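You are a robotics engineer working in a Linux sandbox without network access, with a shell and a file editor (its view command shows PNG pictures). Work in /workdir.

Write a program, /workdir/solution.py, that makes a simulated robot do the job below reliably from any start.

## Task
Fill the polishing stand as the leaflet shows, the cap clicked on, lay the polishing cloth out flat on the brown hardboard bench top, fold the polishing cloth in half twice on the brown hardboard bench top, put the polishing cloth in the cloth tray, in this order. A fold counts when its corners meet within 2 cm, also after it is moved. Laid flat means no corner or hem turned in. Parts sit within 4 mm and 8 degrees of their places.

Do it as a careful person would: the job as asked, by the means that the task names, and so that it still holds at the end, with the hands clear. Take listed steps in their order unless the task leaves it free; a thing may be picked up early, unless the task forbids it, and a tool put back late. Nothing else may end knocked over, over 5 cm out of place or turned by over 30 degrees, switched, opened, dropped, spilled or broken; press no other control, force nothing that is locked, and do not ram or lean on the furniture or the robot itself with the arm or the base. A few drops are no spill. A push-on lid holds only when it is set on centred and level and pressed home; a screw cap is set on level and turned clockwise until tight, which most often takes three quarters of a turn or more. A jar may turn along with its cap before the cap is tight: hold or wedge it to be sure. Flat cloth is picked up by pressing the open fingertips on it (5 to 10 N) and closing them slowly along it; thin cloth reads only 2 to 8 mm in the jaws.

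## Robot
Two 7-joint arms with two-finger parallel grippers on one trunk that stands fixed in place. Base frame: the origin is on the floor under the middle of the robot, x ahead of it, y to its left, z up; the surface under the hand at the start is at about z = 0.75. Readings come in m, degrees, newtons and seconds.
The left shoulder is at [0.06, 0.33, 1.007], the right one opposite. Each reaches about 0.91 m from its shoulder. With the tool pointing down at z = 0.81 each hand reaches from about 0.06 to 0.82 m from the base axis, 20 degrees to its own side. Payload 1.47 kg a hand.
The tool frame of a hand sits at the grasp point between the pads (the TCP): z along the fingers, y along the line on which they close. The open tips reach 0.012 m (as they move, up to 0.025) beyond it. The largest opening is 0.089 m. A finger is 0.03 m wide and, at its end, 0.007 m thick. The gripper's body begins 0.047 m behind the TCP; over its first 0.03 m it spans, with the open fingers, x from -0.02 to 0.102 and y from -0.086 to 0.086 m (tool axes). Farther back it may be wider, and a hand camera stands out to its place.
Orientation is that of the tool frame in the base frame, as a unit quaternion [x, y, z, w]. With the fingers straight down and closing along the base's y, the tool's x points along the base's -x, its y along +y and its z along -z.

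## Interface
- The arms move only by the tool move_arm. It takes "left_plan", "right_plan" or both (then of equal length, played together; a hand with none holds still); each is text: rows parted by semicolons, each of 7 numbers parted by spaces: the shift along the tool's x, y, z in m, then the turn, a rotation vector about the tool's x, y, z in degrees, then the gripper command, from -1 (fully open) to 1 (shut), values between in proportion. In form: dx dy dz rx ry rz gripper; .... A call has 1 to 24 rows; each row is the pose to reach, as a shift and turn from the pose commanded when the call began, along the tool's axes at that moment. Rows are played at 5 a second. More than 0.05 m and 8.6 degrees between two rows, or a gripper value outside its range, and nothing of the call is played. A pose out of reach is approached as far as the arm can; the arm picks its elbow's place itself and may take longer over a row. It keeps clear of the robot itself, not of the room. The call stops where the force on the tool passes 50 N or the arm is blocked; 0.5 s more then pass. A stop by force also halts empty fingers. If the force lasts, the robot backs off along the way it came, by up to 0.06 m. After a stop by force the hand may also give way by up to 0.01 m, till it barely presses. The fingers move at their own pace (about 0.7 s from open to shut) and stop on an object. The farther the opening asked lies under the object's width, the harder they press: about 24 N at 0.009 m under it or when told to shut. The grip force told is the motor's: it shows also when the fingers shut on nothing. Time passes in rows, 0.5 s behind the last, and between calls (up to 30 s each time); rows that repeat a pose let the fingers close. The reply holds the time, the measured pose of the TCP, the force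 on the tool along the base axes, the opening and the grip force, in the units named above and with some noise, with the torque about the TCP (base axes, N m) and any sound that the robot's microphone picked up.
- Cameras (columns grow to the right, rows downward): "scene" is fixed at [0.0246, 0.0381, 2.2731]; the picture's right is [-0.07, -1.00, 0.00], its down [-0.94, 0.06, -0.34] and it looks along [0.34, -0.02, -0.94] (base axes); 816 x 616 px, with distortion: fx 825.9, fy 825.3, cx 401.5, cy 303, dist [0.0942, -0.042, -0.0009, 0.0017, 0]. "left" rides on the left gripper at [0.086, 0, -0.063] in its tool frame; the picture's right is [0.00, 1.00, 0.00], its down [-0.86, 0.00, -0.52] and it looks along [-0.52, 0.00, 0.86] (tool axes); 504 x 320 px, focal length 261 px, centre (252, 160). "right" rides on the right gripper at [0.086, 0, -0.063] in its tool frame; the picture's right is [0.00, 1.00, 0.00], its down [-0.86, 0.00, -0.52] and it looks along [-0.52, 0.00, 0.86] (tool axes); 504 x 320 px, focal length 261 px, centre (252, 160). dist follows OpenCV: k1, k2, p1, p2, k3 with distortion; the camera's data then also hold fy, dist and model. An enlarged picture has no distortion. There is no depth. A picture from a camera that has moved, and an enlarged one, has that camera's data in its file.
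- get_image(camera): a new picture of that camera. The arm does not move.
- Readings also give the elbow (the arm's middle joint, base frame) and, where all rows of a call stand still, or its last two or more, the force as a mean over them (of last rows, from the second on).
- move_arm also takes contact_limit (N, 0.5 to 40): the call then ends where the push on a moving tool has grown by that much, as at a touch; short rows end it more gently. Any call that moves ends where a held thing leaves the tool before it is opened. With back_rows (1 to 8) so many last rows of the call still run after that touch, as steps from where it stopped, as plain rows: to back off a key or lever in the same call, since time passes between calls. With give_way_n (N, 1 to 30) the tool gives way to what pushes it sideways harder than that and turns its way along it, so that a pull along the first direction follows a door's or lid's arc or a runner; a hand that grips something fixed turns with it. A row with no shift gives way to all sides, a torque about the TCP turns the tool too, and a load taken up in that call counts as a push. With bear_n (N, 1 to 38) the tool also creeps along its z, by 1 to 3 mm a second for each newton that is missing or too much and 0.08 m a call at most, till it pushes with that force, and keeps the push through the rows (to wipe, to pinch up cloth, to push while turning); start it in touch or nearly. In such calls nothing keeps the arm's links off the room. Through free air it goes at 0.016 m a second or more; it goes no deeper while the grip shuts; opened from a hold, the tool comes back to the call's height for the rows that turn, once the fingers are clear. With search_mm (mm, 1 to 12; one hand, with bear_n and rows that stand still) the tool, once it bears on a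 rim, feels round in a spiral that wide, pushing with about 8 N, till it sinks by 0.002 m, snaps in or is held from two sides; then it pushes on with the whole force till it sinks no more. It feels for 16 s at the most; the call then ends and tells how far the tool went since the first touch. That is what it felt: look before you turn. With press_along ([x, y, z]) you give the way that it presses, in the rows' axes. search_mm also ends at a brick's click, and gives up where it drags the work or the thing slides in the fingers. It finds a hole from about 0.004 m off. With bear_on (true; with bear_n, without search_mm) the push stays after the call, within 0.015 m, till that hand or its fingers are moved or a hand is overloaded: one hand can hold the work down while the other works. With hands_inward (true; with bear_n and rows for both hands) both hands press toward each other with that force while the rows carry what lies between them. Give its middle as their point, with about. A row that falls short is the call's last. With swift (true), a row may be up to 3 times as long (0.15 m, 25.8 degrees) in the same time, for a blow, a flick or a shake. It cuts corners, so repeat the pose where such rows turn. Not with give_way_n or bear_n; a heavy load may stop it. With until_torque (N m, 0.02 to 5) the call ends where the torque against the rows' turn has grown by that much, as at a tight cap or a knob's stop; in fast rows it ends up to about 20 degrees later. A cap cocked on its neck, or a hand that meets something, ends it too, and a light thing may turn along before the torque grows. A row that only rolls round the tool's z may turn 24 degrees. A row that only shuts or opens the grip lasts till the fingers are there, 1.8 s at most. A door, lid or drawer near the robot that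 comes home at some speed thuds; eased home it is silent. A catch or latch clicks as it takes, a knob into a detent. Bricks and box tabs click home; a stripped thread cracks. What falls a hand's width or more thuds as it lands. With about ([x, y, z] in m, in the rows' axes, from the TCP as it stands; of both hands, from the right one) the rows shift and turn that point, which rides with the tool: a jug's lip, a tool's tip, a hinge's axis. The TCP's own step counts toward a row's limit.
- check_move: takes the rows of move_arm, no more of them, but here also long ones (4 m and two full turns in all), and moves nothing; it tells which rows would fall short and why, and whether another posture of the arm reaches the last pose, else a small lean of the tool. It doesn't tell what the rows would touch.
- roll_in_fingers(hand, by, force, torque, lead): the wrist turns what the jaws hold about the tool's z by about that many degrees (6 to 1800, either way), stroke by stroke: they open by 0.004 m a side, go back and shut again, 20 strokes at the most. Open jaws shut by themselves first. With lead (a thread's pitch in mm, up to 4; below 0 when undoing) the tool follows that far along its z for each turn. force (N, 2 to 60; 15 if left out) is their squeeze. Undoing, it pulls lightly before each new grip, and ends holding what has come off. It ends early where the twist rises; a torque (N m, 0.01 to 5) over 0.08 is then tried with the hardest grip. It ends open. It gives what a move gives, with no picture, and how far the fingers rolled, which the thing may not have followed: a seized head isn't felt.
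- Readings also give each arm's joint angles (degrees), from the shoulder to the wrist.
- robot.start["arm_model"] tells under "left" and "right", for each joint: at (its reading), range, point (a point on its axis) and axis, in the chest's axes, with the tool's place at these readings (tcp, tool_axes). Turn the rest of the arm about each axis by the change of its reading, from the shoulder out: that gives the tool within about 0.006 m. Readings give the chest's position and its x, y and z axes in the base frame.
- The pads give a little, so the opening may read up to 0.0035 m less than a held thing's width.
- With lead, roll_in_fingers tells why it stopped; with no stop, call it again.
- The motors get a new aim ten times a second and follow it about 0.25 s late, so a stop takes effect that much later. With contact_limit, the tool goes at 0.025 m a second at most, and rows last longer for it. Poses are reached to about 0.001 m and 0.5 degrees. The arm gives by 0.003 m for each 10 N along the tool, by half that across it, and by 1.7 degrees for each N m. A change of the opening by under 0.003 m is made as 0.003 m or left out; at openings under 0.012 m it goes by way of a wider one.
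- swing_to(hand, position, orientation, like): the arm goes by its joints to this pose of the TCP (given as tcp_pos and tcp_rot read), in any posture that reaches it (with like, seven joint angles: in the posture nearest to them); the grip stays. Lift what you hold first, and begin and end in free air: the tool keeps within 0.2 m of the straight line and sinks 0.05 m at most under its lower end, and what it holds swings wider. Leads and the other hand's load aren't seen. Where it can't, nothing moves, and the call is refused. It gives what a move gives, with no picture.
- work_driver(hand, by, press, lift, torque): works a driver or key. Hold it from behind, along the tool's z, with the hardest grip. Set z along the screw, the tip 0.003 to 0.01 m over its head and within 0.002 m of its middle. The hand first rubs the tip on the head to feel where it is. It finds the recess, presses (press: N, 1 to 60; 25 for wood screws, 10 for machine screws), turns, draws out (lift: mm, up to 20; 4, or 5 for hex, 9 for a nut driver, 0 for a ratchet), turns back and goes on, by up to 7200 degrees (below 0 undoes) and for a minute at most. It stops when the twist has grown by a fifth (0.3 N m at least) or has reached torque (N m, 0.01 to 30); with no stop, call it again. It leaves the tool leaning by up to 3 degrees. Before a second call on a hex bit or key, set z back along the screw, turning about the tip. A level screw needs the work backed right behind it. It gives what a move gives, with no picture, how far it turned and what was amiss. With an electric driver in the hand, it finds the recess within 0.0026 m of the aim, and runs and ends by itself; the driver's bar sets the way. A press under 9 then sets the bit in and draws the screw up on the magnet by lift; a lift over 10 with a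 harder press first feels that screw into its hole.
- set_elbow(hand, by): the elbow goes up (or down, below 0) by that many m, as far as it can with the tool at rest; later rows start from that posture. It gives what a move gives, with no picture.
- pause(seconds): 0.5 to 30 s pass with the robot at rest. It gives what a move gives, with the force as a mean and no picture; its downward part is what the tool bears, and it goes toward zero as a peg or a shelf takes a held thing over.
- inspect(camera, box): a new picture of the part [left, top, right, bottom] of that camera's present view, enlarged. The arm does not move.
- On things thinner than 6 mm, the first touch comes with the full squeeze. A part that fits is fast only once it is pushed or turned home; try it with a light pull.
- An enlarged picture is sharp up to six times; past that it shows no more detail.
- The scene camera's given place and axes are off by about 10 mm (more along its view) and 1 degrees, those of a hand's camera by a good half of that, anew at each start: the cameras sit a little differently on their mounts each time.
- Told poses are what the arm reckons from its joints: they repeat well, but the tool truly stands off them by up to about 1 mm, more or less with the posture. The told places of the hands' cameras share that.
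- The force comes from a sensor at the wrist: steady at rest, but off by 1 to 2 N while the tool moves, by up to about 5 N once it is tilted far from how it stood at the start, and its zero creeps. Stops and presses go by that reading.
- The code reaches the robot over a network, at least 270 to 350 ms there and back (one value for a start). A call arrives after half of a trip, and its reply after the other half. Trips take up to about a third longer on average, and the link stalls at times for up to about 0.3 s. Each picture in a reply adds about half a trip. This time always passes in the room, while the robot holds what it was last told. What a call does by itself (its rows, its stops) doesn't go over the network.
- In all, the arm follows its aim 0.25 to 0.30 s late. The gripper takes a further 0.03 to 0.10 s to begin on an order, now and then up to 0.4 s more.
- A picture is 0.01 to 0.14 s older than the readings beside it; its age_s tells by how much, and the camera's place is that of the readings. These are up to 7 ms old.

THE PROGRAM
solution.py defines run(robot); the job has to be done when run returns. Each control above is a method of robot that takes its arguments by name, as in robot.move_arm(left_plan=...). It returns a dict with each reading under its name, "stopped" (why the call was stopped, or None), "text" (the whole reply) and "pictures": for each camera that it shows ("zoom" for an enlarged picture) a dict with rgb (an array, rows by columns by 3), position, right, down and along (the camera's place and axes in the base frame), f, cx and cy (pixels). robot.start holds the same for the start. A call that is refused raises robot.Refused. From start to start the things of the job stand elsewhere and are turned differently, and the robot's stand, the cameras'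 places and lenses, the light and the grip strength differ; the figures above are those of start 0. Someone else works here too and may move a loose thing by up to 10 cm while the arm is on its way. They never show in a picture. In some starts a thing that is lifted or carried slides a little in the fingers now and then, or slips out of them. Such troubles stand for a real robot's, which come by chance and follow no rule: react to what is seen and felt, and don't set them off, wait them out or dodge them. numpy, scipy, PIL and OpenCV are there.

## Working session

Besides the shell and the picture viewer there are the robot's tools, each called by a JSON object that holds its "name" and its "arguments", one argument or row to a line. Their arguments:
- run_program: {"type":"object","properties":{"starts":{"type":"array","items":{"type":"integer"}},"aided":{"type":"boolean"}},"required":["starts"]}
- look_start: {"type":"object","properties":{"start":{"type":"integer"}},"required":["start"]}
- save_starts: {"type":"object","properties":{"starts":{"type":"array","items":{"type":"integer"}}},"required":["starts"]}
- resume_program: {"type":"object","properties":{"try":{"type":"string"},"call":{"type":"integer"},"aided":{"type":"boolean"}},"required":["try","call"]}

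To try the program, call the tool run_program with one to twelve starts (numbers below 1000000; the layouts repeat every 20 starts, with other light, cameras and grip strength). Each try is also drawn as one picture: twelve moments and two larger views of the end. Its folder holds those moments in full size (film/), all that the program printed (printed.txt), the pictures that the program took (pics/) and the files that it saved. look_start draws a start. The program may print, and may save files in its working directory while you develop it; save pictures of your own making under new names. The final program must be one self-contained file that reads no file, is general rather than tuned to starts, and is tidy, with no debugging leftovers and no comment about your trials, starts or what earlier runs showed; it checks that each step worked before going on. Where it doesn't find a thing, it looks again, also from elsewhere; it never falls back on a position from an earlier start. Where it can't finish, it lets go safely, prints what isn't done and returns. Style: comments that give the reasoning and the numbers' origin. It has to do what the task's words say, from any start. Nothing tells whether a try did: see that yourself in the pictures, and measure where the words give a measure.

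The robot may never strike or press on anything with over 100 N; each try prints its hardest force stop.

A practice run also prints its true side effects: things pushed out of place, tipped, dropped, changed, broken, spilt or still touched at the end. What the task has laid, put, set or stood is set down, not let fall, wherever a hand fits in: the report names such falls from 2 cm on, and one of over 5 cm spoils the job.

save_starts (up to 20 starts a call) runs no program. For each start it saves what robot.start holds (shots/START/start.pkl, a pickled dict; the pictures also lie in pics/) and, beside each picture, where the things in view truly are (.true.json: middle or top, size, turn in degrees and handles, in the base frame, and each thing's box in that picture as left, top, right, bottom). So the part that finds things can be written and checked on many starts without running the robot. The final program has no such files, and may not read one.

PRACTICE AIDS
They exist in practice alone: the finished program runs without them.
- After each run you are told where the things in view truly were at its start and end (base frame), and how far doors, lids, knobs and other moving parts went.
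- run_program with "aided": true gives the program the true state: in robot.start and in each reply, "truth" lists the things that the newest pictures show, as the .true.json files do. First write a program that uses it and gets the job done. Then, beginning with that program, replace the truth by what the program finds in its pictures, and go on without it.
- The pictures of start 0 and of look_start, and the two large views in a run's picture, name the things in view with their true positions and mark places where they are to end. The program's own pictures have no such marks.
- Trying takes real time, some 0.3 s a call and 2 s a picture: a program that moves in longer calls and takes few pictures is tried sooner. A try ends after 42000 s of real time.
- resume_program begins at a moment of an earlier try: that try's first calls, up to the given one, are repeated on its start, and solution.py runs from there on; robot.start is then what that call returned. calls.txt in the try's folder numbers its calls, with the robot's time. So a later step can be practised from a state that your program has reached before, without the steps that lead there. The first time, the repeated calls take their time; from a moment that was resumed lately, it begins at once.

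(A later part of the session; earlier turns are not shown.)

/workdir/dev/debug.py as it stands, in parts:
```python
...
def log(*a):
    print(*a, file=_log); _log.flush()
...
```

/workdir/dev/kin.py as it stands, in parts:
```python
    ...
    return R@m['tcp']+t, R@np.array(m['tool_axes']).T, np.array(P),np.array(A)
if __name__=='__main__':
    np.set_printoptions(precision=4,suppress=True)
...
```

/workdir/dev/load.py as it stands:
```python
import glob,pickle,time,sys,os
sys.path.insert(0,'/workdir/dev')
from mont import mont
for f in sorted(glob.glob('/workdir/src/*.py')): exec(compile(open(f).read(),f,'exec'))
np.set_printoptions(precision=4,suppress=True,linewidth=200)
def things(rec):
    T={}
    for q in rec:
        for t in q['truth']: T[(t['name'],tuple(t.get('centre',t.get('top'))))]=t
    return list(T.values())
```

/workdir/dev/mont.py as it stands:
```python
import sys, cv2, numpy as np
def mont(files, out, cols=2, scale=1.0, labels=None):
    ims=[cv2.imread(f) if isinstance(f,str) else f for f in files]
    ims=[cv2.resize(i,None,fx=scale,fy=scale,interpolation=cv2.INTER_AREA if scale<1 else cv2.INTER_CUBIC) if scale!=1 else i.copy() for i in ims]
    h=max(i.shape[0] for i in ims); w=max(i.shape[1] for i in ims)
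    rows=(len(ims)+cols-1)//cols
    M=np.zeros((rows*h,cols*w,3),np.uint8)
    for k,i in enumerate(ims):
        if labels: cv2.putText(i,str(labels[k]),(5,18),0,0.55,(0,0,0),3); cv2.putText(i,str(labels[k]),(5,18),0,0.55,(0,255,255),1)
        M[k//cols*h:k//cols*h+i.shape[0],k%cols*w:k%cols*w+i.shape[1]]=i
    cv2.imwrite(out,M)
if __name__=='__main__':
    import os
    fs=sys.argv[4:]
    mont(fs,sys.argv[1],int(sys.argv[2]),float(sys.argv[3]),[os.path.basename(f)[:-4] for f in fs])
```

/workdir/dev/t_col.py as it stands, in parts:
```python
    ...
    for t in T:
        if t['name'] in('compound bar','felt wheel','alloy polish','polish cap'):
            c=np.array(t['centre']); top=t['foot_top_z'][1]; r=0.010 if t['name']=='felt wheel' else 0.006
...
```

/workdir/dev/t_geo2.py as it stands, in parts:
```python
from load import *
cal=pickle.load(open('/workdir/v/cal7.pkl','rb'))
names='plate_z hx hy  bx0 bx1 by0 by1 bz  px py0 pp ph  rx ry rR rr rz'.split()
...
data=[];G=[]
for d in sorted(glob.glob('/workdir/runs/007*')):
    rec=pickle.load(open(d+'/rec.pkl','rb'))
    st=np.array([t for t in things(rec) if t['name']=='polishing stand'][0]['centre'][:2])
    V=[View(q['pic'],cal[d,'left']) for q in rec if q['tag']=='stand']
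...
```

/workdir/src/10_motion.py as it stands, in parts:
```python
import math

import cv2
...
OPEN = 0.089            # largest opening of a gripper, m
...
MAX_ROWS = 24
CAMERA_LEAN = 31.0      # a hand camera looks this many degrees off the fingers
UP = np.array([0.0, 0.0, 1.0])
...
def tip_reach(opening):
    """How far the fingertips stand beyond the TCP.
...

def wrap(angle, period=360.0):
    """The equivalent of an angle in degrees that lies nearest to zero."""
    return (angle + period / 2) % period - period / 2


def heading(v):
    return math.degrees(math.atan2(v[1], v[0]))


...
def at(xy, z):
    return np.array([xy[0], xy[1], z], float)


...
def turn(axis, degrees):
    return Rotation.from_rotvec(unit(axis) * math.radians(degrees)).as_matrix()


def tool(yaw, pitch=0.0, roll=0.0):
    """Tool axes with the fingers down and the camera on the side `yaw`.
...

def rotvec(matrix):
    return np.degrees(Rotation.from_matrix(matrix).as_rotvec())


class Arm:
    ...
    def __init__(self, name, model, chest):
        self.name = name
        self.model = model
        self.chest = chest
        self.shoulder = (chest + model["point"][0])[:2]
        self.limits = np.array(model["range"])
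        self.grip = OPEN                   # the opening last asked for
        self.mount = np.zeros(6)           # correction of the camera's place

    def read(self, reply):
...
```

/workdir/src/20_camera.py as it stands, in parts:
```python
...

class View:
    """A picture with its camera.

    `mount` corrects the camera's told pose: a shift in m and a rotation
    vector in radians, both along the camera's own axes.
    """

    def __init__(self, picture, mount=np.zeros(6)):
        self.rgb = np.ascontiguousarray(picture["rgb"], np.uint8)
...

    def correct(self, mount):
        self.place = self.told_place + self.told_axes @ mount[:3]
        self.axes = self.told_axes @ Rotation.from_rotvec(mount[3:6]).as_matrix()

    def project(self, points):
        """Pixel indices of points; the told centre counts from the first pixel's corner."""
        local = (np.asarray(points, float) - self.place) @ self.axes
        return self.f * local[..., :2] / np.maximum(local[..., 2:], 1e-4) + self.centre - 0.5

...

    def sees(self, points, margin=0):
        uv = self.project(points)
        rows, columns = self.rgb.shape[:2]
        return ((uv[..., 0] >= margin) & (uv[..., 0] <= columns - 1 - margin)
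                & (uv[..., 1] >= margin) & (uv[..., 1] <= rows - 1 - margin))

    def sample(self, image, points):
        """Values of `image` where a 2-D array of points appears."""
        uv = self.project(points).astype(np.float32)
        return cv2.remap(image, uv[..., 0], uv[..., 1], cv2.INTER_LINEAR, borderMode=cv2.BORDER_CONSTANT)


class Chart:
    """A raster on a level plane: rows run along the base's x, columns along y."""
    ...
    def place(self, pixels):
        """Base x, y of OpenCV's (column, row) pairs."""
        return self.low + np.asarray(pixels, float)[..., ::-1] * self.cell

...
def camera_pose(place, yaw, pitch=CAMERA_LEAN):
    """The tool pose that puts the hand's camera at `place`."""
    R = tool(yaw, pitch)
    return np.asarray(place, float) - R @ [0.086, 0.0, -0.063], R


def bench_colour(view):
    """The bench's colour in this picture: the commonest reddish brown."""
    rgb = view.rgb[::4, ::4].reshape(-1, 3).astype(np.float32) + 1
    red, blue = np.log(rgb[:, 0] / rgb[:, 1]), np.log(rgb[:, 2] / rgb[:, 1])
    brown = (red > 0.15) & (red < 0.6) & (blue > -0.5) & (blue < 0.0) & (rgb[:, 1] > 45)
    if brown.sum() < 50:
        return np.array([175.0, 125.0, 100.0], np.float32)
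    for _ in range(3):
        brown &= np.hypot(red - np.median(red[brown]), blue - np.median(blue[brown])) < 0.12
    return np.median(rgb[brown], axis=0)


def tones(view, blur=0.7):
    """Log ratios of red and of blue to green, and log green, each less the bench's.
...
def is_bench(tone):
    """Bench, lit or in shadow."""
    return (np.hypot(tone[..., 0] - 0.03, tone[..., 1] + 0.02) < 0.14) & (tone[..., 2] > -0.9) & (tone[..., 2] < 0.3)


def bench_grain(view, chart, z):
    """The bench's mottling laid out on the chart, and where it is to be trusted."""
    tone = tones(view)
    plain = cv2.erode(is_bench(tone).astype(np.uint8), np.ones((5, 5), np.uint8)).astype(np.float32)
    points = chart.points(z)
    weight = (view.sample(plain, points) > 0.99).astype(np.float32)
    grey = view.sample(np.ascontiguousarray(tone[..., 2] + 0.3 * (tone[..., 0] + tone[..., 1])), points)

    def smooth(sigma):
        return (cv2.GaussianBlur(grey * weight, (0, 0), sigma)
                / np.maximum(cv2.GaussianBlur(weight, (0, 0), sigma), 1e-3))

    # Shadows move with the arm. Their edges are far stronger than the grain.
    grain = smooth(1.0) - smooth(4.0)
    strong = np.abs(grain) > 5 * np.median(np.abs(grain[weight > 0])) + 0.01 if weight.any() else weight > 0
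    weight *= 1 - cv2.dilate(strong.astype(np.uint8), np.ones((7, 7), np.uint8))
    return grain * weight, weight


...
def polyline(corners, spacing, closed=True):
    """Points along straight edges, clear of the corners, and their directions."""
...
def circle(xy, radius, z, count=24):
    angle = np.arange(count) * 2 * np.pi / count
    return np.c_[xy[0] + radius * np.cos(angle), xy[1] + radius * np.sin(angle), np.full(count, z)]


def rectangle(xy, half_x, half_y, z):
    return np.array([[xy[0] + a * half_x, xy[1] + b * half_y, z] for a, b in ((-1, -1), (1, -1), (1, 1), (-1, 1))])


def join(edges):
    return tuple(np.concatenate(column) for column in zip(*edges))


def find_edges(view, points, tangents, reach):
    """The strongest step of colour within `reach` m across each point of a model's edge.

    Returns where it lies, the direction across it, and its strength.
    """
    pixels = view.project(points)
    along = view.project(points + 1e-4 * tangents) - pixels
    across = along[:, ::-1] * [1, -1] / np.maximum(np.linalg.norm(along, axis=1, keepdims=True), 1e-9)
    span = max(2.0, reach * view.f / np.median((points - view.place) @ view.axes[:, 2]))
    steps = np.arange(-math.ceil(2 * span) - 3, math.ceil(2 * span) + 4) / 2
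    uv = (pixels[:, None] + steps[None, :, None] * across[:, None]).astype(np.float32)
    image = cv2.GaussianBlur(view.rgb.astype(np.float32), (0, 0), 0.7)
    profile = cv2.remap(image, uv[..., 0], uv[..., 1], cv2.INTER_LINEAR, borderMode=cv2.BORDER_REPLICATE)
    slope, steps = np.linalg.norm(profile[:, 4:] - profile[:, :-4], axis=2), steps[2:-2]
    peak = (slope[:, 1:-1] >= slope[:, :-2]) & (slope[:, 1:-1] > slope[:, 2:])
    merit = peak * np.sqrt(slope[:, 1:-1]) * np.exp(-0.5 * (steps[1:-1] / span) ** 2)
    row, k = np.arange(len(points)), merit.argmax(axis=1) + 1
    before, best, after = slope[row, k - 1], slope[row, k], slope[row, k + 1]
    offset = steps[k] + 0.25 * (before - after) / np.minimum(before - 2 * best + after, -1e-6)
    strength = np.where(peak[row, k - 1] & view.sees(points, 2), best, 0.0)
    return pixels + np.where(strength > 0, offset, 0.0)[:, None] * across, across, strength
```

View /workdir/v/a.png

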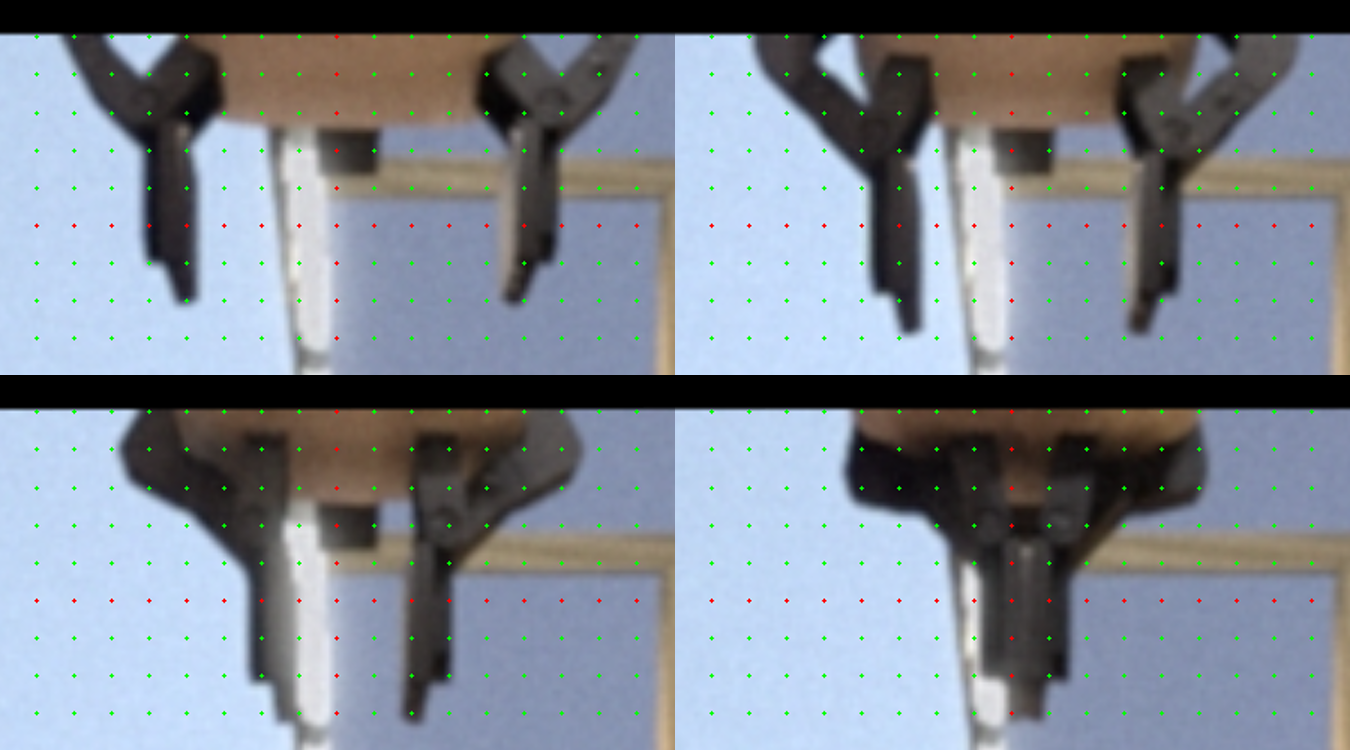

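```bash
cd /workdir; python3 - <<'E'
s=open('src/20_camera.py').read()
# ---- View: tool pose, colours, finger mask
a=s.index('class View:'); b=s.index('    def correct(self')
s=s[:a]+'''# The hand camera in the tool frame, from the robot's description: its place,
# and its right, down and along axes as columns.
CAMERA_PLACE = np.array([0.0865, 0.0, -0.0633])
CAMERA_AXES = np.array([[0.0, -0.856, -0.517], [1.0, 0.0, 0.0], [0.0, -0.517, 0.856]])


class View:
    """A hand camera's picture.

    `mount` corrects the camera's told pose: a shift in m and a rotation
    vector in radians, both along the camera's own axes. `bench` is the
    bench's colour as this camera showed it before, if known.
    """

    def __init__(self, picture, mount=np.zeros(6), opening=OPEN, bench=None):
        self.rgb = np.ascontiguousarray(picture["rgb"], np.uint8)
        self.f, self.centre = float(picture["f"]), np.array([picture["cx"], picture["cy"]], float)
        self.told_place = np.array(picture["position"], float)
        axes = np.array([picture["right"], picture["down"], picture["along"]], float).T
        self.told_axes = Rotation.from_matrix(axes).as_matrix()
        R = Rotation.from_matrix(self.told_axes @ CAMERA_AXES.T).as_matrix()
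        self.tool = frame(self.told_place - R @ CAMERA_PLACE, R)
        self.opening = opening
        self.bench = bench_colour(self.rgb, bench)
        self.correct(mount)

    @cached_property
    def tone(self):
        """Log ratios of red and of blue to green, and log green, each less the bench's.

        Measured against the bench they hardly change with exposure or colour cast.
        """
        rgb = cv2.GaussianBlur(self.rgb.astype(np.float32), (0, 0), 0.7)
        r, g, b = cv2.split(np.log((rgb + 6) / (self.bench + 6)))
        return np.dstack([r - g, b - g, g])

    def mask(self, colour):
        """1.0 where the picture has this colour; the bounds lie between the things' measured tones."""
        r, b, g = cv2.split(self.tone)
        yellowness = -(r + b)
        rules = {
            "bench": lambda: (np.hypot(r - 0.03, b + 0.02) < 0.14) & (yellowness < 0.1) & (g > -0.9) & (g < 0.3),
            "brown": lambda: (r > 0.11 - 0.1 * np.minimum(g, 0)) & (b > -0.11 - 0.85 * r),
            "white": lambda: (r < -0.12) & (b > 0.02) & (b < 0.36) & (yellowness < 0.2) & (g > -0.3),
            "green": lambda: (r < -0.52) & (b < 0.08),
            "blue": lambda: (r < -0.5) & (b > 0.22) & (yellowness > 0.03),
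            "navy": lambda: (b > 0.33) & (yellowness < 0.03),
            "yellow": lambda: (yellowness > 0.33) & (r > -0.52),
            "wood": lambda: (yellowness > 0.1) & (yellowness < 0.36) & (b < 0.07),
            "grey": lambda: (r < -0.15) & (b > 0.12) & (np.abs(yellowness) < 0.15) & (g < 0.25),
        }
        return rules[colour]().astype(np.float32)

    @cached_property
    def clear(self):
        """1.0 where the hand's own fingers do not hide the scene."""
        clear = np.ones(self.rgb.shape[:2], np.float32)
        for low, high in finger_boxes(self.opening):
            self.fill(clear, moved(self.tool, box_corners(low, high)), 0.0)
        return cv2.erode(clear, np.ones((5, 5), np.uint8))

    def fill(self, image, points, value):
        """Paint the convex outline of points in space."""
        pixels = np.clip(self.project(points), -5000, 5000)
        cv2.fillConvexPoly(image, cv2.convexHull(np.round(pixels * 8).astype(np.int32)), value, shift=3)
        return image

'''+s[b:]
a=s.index('def bench_colour(view)'); b=s.index('def bench_grain(')
s=s[:a]+'''def bench_colour(image, known=None):
    """The bench's colour in a picture: the commonest reddish brown, or the one like `known`."""
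    rgb = image[::4, ::4].reshape(-1, 3).astype(np.float32) + 1
    red, blue = np.log(rgb[:, 0] / rgb[:, 1]), np.log(rgb[:, 2] / rgb[:, 1])
    brown = (red > 0.15) & (red < 0.6) & (blue > -0.5) & (blue < 0.0) & (rgb[:, 1] > 45)
    if known is not None:
        # The wood and the cloth are yellower than the bench at any exposure.
        brown &= np.abs(red + blue - math.log(known[0] * known[2] / known[1] ** 2)) < 0.07
    if brown.sum() < 100:
        return np.array([175.0, 125.0, 100.0], np.float32) if known is None else known
    for _ in range(3):
        near = np.hypot(red - np.median(red[brown]), blue - np.median(blue[brown])) < 0.12
        brown = brown & near if (brown & near).any() else brown
    return np.median(rgb[brown], axis=0)


'''+s[b:]
s=s.replace('''    tone = tones(view)
    plain = cv2.erode(is_bench(tone).astype(np.uint8), np.ones((5, 5), np.uint8)).astype(np.float32)
''','''    tone = view.tone
    plain = cv2.erode(view.mask("bench"), np.ones((5, 5), np.uint8))
''')
s=s.replace("R @ [0.086, 0.0, -0.063], R","R @ CAMERA_PLACE, R")
s=s.replace('''    strength = np.where(peak[row, k - 1] & view.sees(points, 2), best, 0.0)''','''    strength = np.where(peak[row, k - 1], best, 0.0)''')
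s=s.replace('''        return ((uv[..., 0] >= margin) & (uv[..., 0] <= columns - 1 - margin)
                & (uv[..., 1] >= margin) & (uv[..., 1] <= rows - 1 - margin))''','''        inside = ((uv[..., 0] >= margin) & (uv[..., 0] <= columns - 1 - margin)
                  & (uv[..., 1] >= margin) & (uv[..., 1] <= rows - 1 - margin))
        u, v = np.moveaxis(np.where(inside[..., None], uv, 0).round().astype(int), -1, 0)
        return inside & (self.clear[v, u] > 0)''')
s=s.replace('''    def sees(self, points, margin=0):
''','''    def sees(self, points, margin=2):
        """Which points are in the picture and not behind a finger."""
''')
open('src/20_camera.py','w').write(s)
s=open('src/10_motion.py').read()
s=s.replace('import math\n','import itertools\nimport math\nfrom functools import cached_property\n')
s=s.replace('''def wrap(angle''','''def finger_boxes(opening):
    """The fingers as boxes (low, high) in the tool frame, measured from a side view.

    A finger is 0.007 m thick over its last 0.011 m and 0.012 m up to 0.04 m
    from its tip; above that its links flare outward.
    """
    tip, half, boxes = tip_reach(opening), opening / 2, []
    for low, high, inner, outer in ((0.0, 0.011, 0.0, 0.007), (0.011, 0.040, 0.0, 0.012),
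                                    (0.040, 0.047, -0.004, 0.021), (0.047, 0.054, -0.008, 0.033),
                                    (0.054, 0.075, -0.008, 0.048)):
        for side in (-1, 1):
            y = sorted((side * (half + inner), side * (half + outer)))
            boxes.append(([-0.016, y[0], tip - high], [0.016, y[1], tip - low]))
    return boxes


def box_corners(low, high):
    return np.array(list(itertools.product(*zip(low, high))), float)


def wrap(angle''',1)
s=s.replace('''def rotvec(matrix):''','''def frame(p, R=None):
    T = np.eye(4)
    T[:3, 3] = p
    if R is not None:
        T[:3, :3] = R
    return T


def moved(T, points):
    return np.asarray(points, float) @ T[:3, :3].T + T[:3, 3]


def rotvec(matrix):''')
s=s.replace("CAMERA_LEAN = 31.0 ","CAMERA_LEAN = 31.1 ")
s=s.replace('''        self.mount = np.zeros(6)           # correction of the camera's place
''','''        self.mount = np.zeros(6)           # correction of the camera's told pose
        self.bench = None                  # the bench's colour in this camera
''')
open('src/10_motion.py','w').write(s)
E
cat > src/30_shapes.py <<'E'
# ----------------------------------------------------------------------------
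# The rigid things, and how they are found
# ----------------------------------------------------------------------------


class Shape:
    """A thing's model about the middle of its foot.

    solids: convex point clouds whose outlines are looked for. marks: level
    outlines on top of it. symmetry: the turn in degrees that changes nothing.
    """

    def __init__(self, name, colour, solids, marks, symmetry):
        self.name, self.colour, self.solids, self.marks, self.symmetry = name, colour, solids, marks, symmetry
        self.points = np.concatenate(solids)
        self.height = self.points[:, 2].max()
        self.width = 2 * self.points[:, 1].max()

    def edges(self, view, T):
        """Points and directions, in the thing's own frame, of the edges that the view shows."""
        spacing = max(0.003, self.width / 40)
        hulls = [cv2.convexHull(view.project(moved(T, s)).astype(np.float32), returnPoints=False)[:, 0]
                 for s in self.solids]
        outlines = [view.project(moved(T, s[hull])).astype(np.float32) for s, hull in zip(self.solids, hulls)]
        edges = []
        for k, (solid, hull) in enumerate(zip(self.solids, hulls)):
            points, tangents = polyline(solid[hull], spacing)
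            keep = [all(cv2.pointPolygonTest(other, (float(u), float(v)), True) < -1
                        for j, other in enumerate(outlines) if j != k)
                    for u, v in view.project(moved(T, points))]
            edges.append((points[keep], tangents[keep]))
        eye = moved(np.linalg.inv(T), view.place)
        edges += [polyline(mark, spacing) for mark in self.marks if eye[2] > mark[0, 2] + 0.01]
        points, tangents = join(edges)
        seen = view.sees(moved(T, points))
        return points[seen], tangents[seen]

    def silhouette(self, view, T):
        image = np.zeros(view.rgb.shape[:2], np.float32)
        for solid in self.solids:
            view.fill(image, moved(T, solid), 1.0)
        return image


def lathe(*profile, xy=(0.0, 0.0)):
    """A round solid from pairs of radius and height."""
    return np.concatenate([circle(xy, radius, z) for radius, z in profile])


def bar(colour):
    return Shape(colour + " bar", colour, [box_corners([-0.0123, -0.0123, 0.0], [0.0123, 0.0123, 0.06])],
                 [rectangle([0, 0], 0.0121, 0.0121, 0.06)], 90)


# Sizes in m, triangulated from calibrated hand camera pictures.
BARS = [bar(colour) for colour in ("brown", "white", "green", "blue")]     # the leaflet's order
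WHEEL = Shape("felt wheel", "white", [lathe((0.017, 0.001), (0.017, 0.019), (0.016, 0.02))],
              [circle([0, 0], 0.0043, 0.02, 12)], 0)
BOTTLE = Shape("bottle", "navy", [lathe((0.0195, 0.002), (0.0195, 0.063), (0.017, 0.070), (0.011, 0.077)),
                                  lathe((0.008, 0.078), (0.008, 0.090), (0.007, 0.091))], [], 0)
CAP = Shape("cap", "yellow", [lathe((0.012, 0.001), (0.012, 0.015), (0.010, 0.017))], [], 0)

# The stand's own frame has the pockets behind (+x), the ring on the right (-y).
PLATE_TOP, BLOCK_TOP, RING_TOP, PEG_TOP = 0.008, 0.030, 0.032, 0.038
POCKETS = [(0.032, y) for y in (0.090, 0.048, 0.006, -0.036)]               # in the order of BARS
PEGS = [(-0.034, y) for y in (0.081, 0.027, -0.027, -0.081)]
RING = (0.030, -0.084)
STAND = Shape("stand", "wood",
              [box_corners([-0.0595, -0.1145, 0.002], [0.0595, 0.1145, 0.0075]),
               box_corners([0.011, -0.057, PLATE_TOP], [0.053, 0.111, BLOCK_TOP]),
               lathe((0.0245, PLATE_TOP), (0.0245, RING_TOP), xy=RING)],
              [rectangle([0.032, 0.027], 0.021, 0.084, BLOCK_TOP), circle(RING, 0.0245, RING_TOP)]
              + [rectangle(xy, 0.0145, 0.0145, BLOCK_TOP) for xy in POCKETS]
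              + [circle(xy, 0.0026, PEG_TOP - 0.001, 12) for xy in PEGS], 360)
TRAY_FLOOR = 0.004
TRAY = Shape("tray", "grey", [box_corners([-0.115, -0.115, 0.003], [0.115, 0.115, 0.03])], [], 90)


def fit_pose(shape, T, views, slack, reaches=(0.004, 0.002, 0.001), axes=None):
    """Refine a thing's pose until its model's edges lie on the pictures'.

    `slack` tells how far it may shift (m) along and turn (radians) about each
    of `axes`, the base's by default. Returns the pose and the share of the
    model's edge that is found where it should be.
    """
    slack = np.asarray(slack, float)
    free = slack > 0
    axes = np.eye(3) if axes is None else axes
    pivot = moved(T, [0, 0, shape.height / 2])

    def pose(x):
        step = np.zeros(6)
        step[free] = x * slack[free]
        R = Rotation.from_rotvec(axes @ step[3:]).as_matrix()
        return frame(pivot + axes @ step[:3] - R @ pivot, R) @ T

    def misfit(x, found):
        now = pose(x)
        return np.concatenate([((view.project(moved(now, points)) - pixels) * across).sum(axis=1)
                               for view, points, pixels, across, _ in found])

    x = np.zeros(free.sum())
    for reach in reaches:
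        found, now = [], pose(x)
        for view in views:
            points, tangents = shape.edges(view, now)
            if len(points) > 5:
                found.append((view, points, *find_edges(view, moved(now, points), tangents @ now[:3, :3].T, reach)))
        if not found:
            return T, 0.0
        # Steps of colour under 12 grey levels are grain; from 36 on they count in full.
        weight = np.clip((np.concatenate([entry[4] for entry in found]) - 12) / 24, 0, 1)
        pixel = np.mean([view.f / np.linalg.norm(view.place - pivot) for view, *_ in found])
        scale = max(0.6, 0.4 * reach * pixel)
        for _ in range(4):
            error = misfit(x, found)
            J = np.array([(misfit(x + 1e-3 * e, found) - error) / 1e-3 for e in np.eye(len(x))]).T
            w = weight / (scale ** 2 + error ** 2)
            x = x - np.linalg.solve(J.T @ (J * w[:, None]) + np.eye(len(x)), J.T @ (w * error) + x)
    return pose(x), float(np.mean(weight * (np.abs(misfit(x, found)) < max(1.0, 0.0008 * pixel))))


ON_BENCH = (0.01, 0.01, 0, 0, 0, 0.3)       # slack of a thing that rests on a level top


def colour_match(shape, T, views):
    """How much of the thing's outline has its colour, less how much of the strip round it has."""
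    inside, around = [], []
    for view in views:
        body, mask = shape.silhouette(view, T), view.mask(shape.colour)
        core = cv2.erode(body, np.ones((3, 3), np.uint8)) * view.clear > 0
        strip = (cv2.dilate(body, np.ones((11, 11), np.uint8)) - cv2.dilate(body, np.ones((5, 5), np.uint8)))
        if core.sum() > 0.5 * body.sum() > 10:
            inside.append(mask[core].mean())
            around.append(mask[strip > 0].mean())
    return float(np.mean(inside) - np.mean(around)) if inside else 0.0


def votes(views, colour, chart, z):
    """For each cell at height z, the share of the views that show the colour there."""
    points = chart.points(z)
    seen = sum(view.sample(view.clear, points) for view in views)
    return sum(view.sample(view.mask(colour) * view.clear, points) for view in views) / np.maximum(seen, 1.5)


def peaks(score, chart, least, apart, count):
    """The best places of a chart, at least `apart` from each other."""
    score, places = score.copy(), []
    while len(places) < count and score.max() > least:
        i, j = np.unravel_index(score.argmax(), score.shape)
        places.append(chart.place([j, i]))
        cv2.circle(score, (int(j), int(i)), round(apart / chart.cell), -1.0, -1)
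    return places


def disc_mean(image, chart, outer, inner=0.0):
    n = math.ceil(outer / chart.cell)
    radius = np.hypot(*np.mgrid[-n:n + 1, -n:n + 1]) * chart.cell
    kernel = ((radius <= outer) & (radius >= inner)).astype(np.float32)
    return cv2.filter2D(image, -1, kernel / kernel.sum())


def best_pose(shape, guesses, views, slack=ON_BENCH, reaches=(0.004, 0.002, 0.001)):
    """The best fit from several first guesses, rated by edges and colour alike."""
    fits = [fit_pose(shape, T, views, slack, reaches) for T in guesses]
    T, edges = max(fits, key=lambda fit: fit[1])
    return T, math.sqrt(edges * max(colour_match(shape, T, views), 0.0))


def nearest_views(views, point, count=3):
    showing = [view for view in views if view.sees(np.asarray(point), 12)]
    return sorted(showing, key=lambda view: np.linalg.norm(view.place - point))[:count]


def find_standing(shape, views, chart, z, count):
    """Poses and ratings of upright parts: columns of the colour with none round their tops."""
    top = min(shape.height - 0.003, 0.06)
    levels = [votes(views, shape.colour, chart, z + h) for h in (0.35 * top, top)]
    radius = shape.width / 2
    score = (disc_mean(np.minimum(*levels), chart, 0.8 * radius)
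             - disc_mean(levels[1], chart, 1.4 * radius + 0.008, 1.4 * radius + 0.002))
    found = []
    for xy in peaks(score, chart, 0.2, shape.width, count):
        yaws = range(0, shape.symmetry, 22) if shape.symmetry else [0]
        found.append(best_pose(shape, [frame(at(xy, z), turn(UP, yaw)) for yaw in yaws],
                               nearest_views(views, at(xy, z + top))))
    return found


def find_fixture(shape, views, chart, z, within):
    """Pose and rating of the stand or the tray: a rectangle of its colour on the bench."""
    colour = votes(views, shape.colour, chart, z + 0.015) * within
    half = shape.points[:, :2].max(axis=0)
    n = math.ceil((np.linalg.norm(half) + 0.02) / chart.cell)
    offsets = np.stack(np.mgrid[-n:n + 1, -n:n + 1], -1) * chart.cell
    options = []
    for yaw in range(0, min(shape.symmetry, 180), 5):
        beyond = (np.abs(offsets @ turn(UP, yaw)[:2, :2]) - half).max(axis=-1)
        inside, around = beyond < 0, (beyond > 0.004) & (beyond < 0.02)
        score = cv2.filter2D(colour, -1, (inside / inside.sum() - 0.5 * around / around.sum()).astype(np.float32),
                             borderType=cv2.BORDER_CONSTANT)
        options.append((score.max(), yaw, peaks(score, chart, -1.0, 0.1, 1)[0]))
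    _, yaw, xy = max(options, key=lambda option: option[0])
    guesses = [frame(at(xy, z), turn(UP, yaw + flip)) for flip in ((0, 180) if shape.symmetry > 180 else (0,))]
    return best_pose(shape, guesses, nearest_views(views, at(xy, z), 4), reaches=(0.01, 0.005, 0.002, 0.001))
E
cat > dev/t_parts.py <<'E'
from load import *
cal=pickle.load(open('/workdir/v/cal7.pkl','rb'))
NM={'compound bar':BARS,'felt wheel':[WHEEL],'alloy polish':[BOTTLE],'polish cap':[CAP]}
def draw(v,items,scale=2):
    im=cv2.resize(v.rgb[...,::-1],None,fx=scale,fy=scale,interpolation=cv2.INTER_CUBIC)
    for sh,T in items:
        for u in v.project(moved(T,sh.edges(v,T)[0])): cv2.circle(im,tuple(((u+0.5)*scale*8-4).round().astype(int)),6,(255,0,255),-1,shift=3)
    return im
if __name__=='__main__':
  ims=[]
  for d in sorted(glob.glob('/workdir/runs/007*')):
    rec=pickle.load(open(d+'/rec.pkl','rb')); TT=things(rec); t0=time.time()
    V=[View(q['pic'],cal[d,'left']) for q in rec if q['tag'] in('survey0','survey1','survey2','cal')]
    ch=Chart([0.2,-0.1],[0.9,0.9],0.002)
    T,q=find_fixture(STAND,V,ch,0.75,1)
    st=[t for t in TT if t['name']=='polishing stand'][0]['centre']
    S=[View(q['pic'],cal[d,'left'],bench=V[0].bench) for q in rec if q['tag']=='stand']
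    T2,q2=fit_pose(STAND,T,S,ON_BENCH,(0.002,0.001,0.001))
    s='%s stand %.2f %s %.2f | %s %.2f |'%(d[-3:],q,((T[:2,3]-st[:2])*1000).round(1),heading(T[:,0]),((T2[:2,3]-st[:2])*1000).round(1),heading(T2[:,0]))
    items=[(STAND,T2)]; H=[View(q['pic'],cal[d,'left'],q['w'],V[0].bench) for q in rec if q['tag']=='hover']; E=[]
    for sh in BARS+[BOTTLE,WHEEL,CAP]:
        s+=' '+sh.name.split()[0]+':'
        for T,q in find_standing(sh,V,ch,0.75,7 if sh is WHEEL else 3):
            m=[t for t in TT if sh in NM.get(t['name'],[]) and np.linalg.norm(T[:2,3]-t['centre'][:2])<0.006]
            s+=' %.2f%s'%(q,'' if m else 'X')
            if m:
                h=min(H,key=lambda v:np.linalg.norm(v.tool[:2,3]-T[:2,3])); T,q=best_pose(sh,[T],[h]); s+='/%.2f'%q
                E.append(np.r_[(T[:2,3]-m[0]['centre'][:2])*1000,wrap(heading(T[:,0])-m[0]['yaw'],90) if sh.symmetry else 0]); items.append((sh,T))
                if d[-2:] in('t8','t3') and (sh is not WHEEL or len(E)==6):
                    u=(h.project(moved(T,[0,0,sh.height/2]))*4).astype(int); ims.append(np.pad(draw(h,[(sh,T)],4),((200,200),(200,200),(0,0)))[u[1]+50:u[1]+350,u[0]+80:u[0]+320])
    E=np.array(E); print(s,'\n    n',len(E),'mean',E.mean(0).round(2),'maxdev',np.abs(E-E.mean(0)).max(0).round(1),'%.1fs'%(time.time()-t0))
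  mont(ims,'/workdir/v/a.png',7,1)
E
cd dev; python3 t_parts.py
```

```text
rt0 stand 0.80 [-0.7 -0.1] 0.12 | [0.3 0.2] 0.07 | brown: 0.91/0.81 white: 0.83/0.98 0.00X 0.00X green: 0.95/0.95 blue: 0.86/0.96 bottle: 0.84/0.74 felt: 0.98/0.97 0.92/0.97 0.91/0.98 0.94/0.99 0.43X 0.28X 0.30X cap: 0.94/1.00 0.45X 0.41X 
    n 10 mean [-0.6  -0.47  0.22] maxdev [0.7 1.  1.7] 4.2s
rt1 stand 0.85 [-1.8  0. ] 0.03 | [-1.1  0.1] 0.00 | brown: 0.78/0.76 white: 0.94/0.97 0.23X 0.00X green: 0.90/0.86 blue: 0.90/0.95 bottle: 0.84/0.74 felt: 0.91/0.93 0.91/0.93 0.88/0.92 0.94/0.95 0.42X 0.36X 0.28X cap: 0.88/1.00 0.38X 0.26X 
    n 10 mean [-1.33 -0.01 -0.11] maxdev [0.9 0.9 1. ] 4.1s
t10 stand 0.81 [-0.1  0.6] 0.12 | [0.  0.7] -0.08 | brown: 0.83/0.81 white: 0.96/0.97 0.48X 0.23X green: 0.93/0.90 blue: 0.90/0.94 bottle: 0.79/0.87 felt: 0.93/0.97 0.94/0.98 0.94/0.96 0.84/0.96 0.57X 0.34X 0.29X cap: 0.81/0.97 0.39X 0.67X 
    n 10 mean [-0.35  0.44  0.13] maxdev [1.2 1.1 0.9] 4.1s
t15 stand 0.85 [-0.1  1.9] 0.11 | [0.1 2. ] 0.05 | brown: 0.83/0.76 white: 0.96/0.97 0.26X 0.00X green: 0.91/0.91 blue: 0.90/0.94 bottle: 0.77/0.80 felt: 0.93/0.95 0.93/0.95 0.37/0.26 0.84/0.94 0.49X 0.37X 0.26X cap: 0.94/1.00 0.24X 0.43X 
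    n 10 mean [-0.37  0.76  0.35] maxdev [0.9 6.6 2.2] 4.0s
t17 stand 0.87 [ 0.1 -0.4] 0.07 | [ 0.2 -0.3] 0.03 | brown: 0.83/0.83 white: 0.48X 0.96/0.95 0.32X green: 0.96/0.96 blue: 0.94/0.96 bottle: 0.90/0.85 felt: 0.89/0.97 0.55/0.95 0.91/0.93 0.92/0.86 0.43X 0.45X 0.31X cap: 0.95/0.99 0.45X 0.58X 
    n 10 mean [ 0.28 -0.09  0.21] maxdev [0.7 0.9 1.8] 4.7s
rt2 stand 0.85 [-0.9  0. ] 0.08 | [-0.9  0.2] 0.03 | brown: 0.83/0.89 white: 0.34X 0.98/0.96 0.00X green: 0.94/0.92 blue: 0.91/0.95 bottle: 0.76/0.76 felt: 0.93/0.97 0.72X 0.92/0.95 0.88/0.97 0.92/0.87 0.41X 0.32X cap: 0.99/1.00 0.57X 0.68X 
    n 10 mean [-0.58  0.22  0.27] maxdev [0.9 0.7 0.7] 4.1s
rt3 stand 0.86 [-0.9  0.8] -0.03 | [-0.6  0.7] -0.00 | brown: 0.78/0.80 white: 0.94/0.75 0.33X 0.00X green: 0.93/0.94 blue: 0.89/0.92 bottle: 0.87/0.78 felt: 0.91/0.96 0.91/0.94 0.85/0.92 0.64X 0.86/0.90 0.38X 0.31X cap: 0.96/1.00 0.04X 0.41X 
    n 10 mean [-1.07  0.73  0.2 ] maxdev [1.2 1.  0.5] 4.4s
rt5 stand 0.86 [ 0.5 -0.2] -0.01 | [0.7 0.2] -0.07 | brown: 0.79/0.77 white: 0.89/0.98 0.38X 0.00X green: 0.95/0.96 blue: 0.88/0.96 bottle: 0.76/0.74 felt: 0.93/0.97 0.95/0.96 0.89/0.97 0.92/0.95 0.33X 0.47X 0.31X cap: 0.95/1.00 0.14X 0.48X 
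    n 10 mean [ 0.53  0.32 -0.05] maxdev [0.8 0.7 1.4] 4.3s
rt6 stand 0.85 [0.6 0.8] 0.03 | [0.8 0.8] -0.03 | brown: 0.91/0.87 white: 0.95/0.98 0.29X 0.49X green: 0.94/0.94 blue: 0.90/0.95 bottle: 0.83/0.79 felt: 0.97/0.98 0.91/0.97 0.91/0.97 0.90/0.96 0.47X 0.33X 0.27X cap: 0.96/1.00 0.60X 0.38X 
    n 10 mean [ 0.36  0.57 -0.04] maxdev [0.6 0.6 0.9] 4.3s
rt8 stand 0.82 [-0.1  0.5] 0.15 | [0.  0.6] 0.12 | brown: 0.81/0.80 white: 0.68X 0.91/0.97 0.49X green: 0.91/0.92 blue: 0.87/0.94 bottle: 0.90/0.80 felt: 0.89/0.97 0.89/0.92 0.89/0.88 0.87/0.95 0.30X 0.52X 0.00X cap: 0.93/0.99 0.44X 0.42X 
    n 10 mean [-0.11  0.15  0.5 ] maxdev [0.7 0.6 2.2] 4.8s
```

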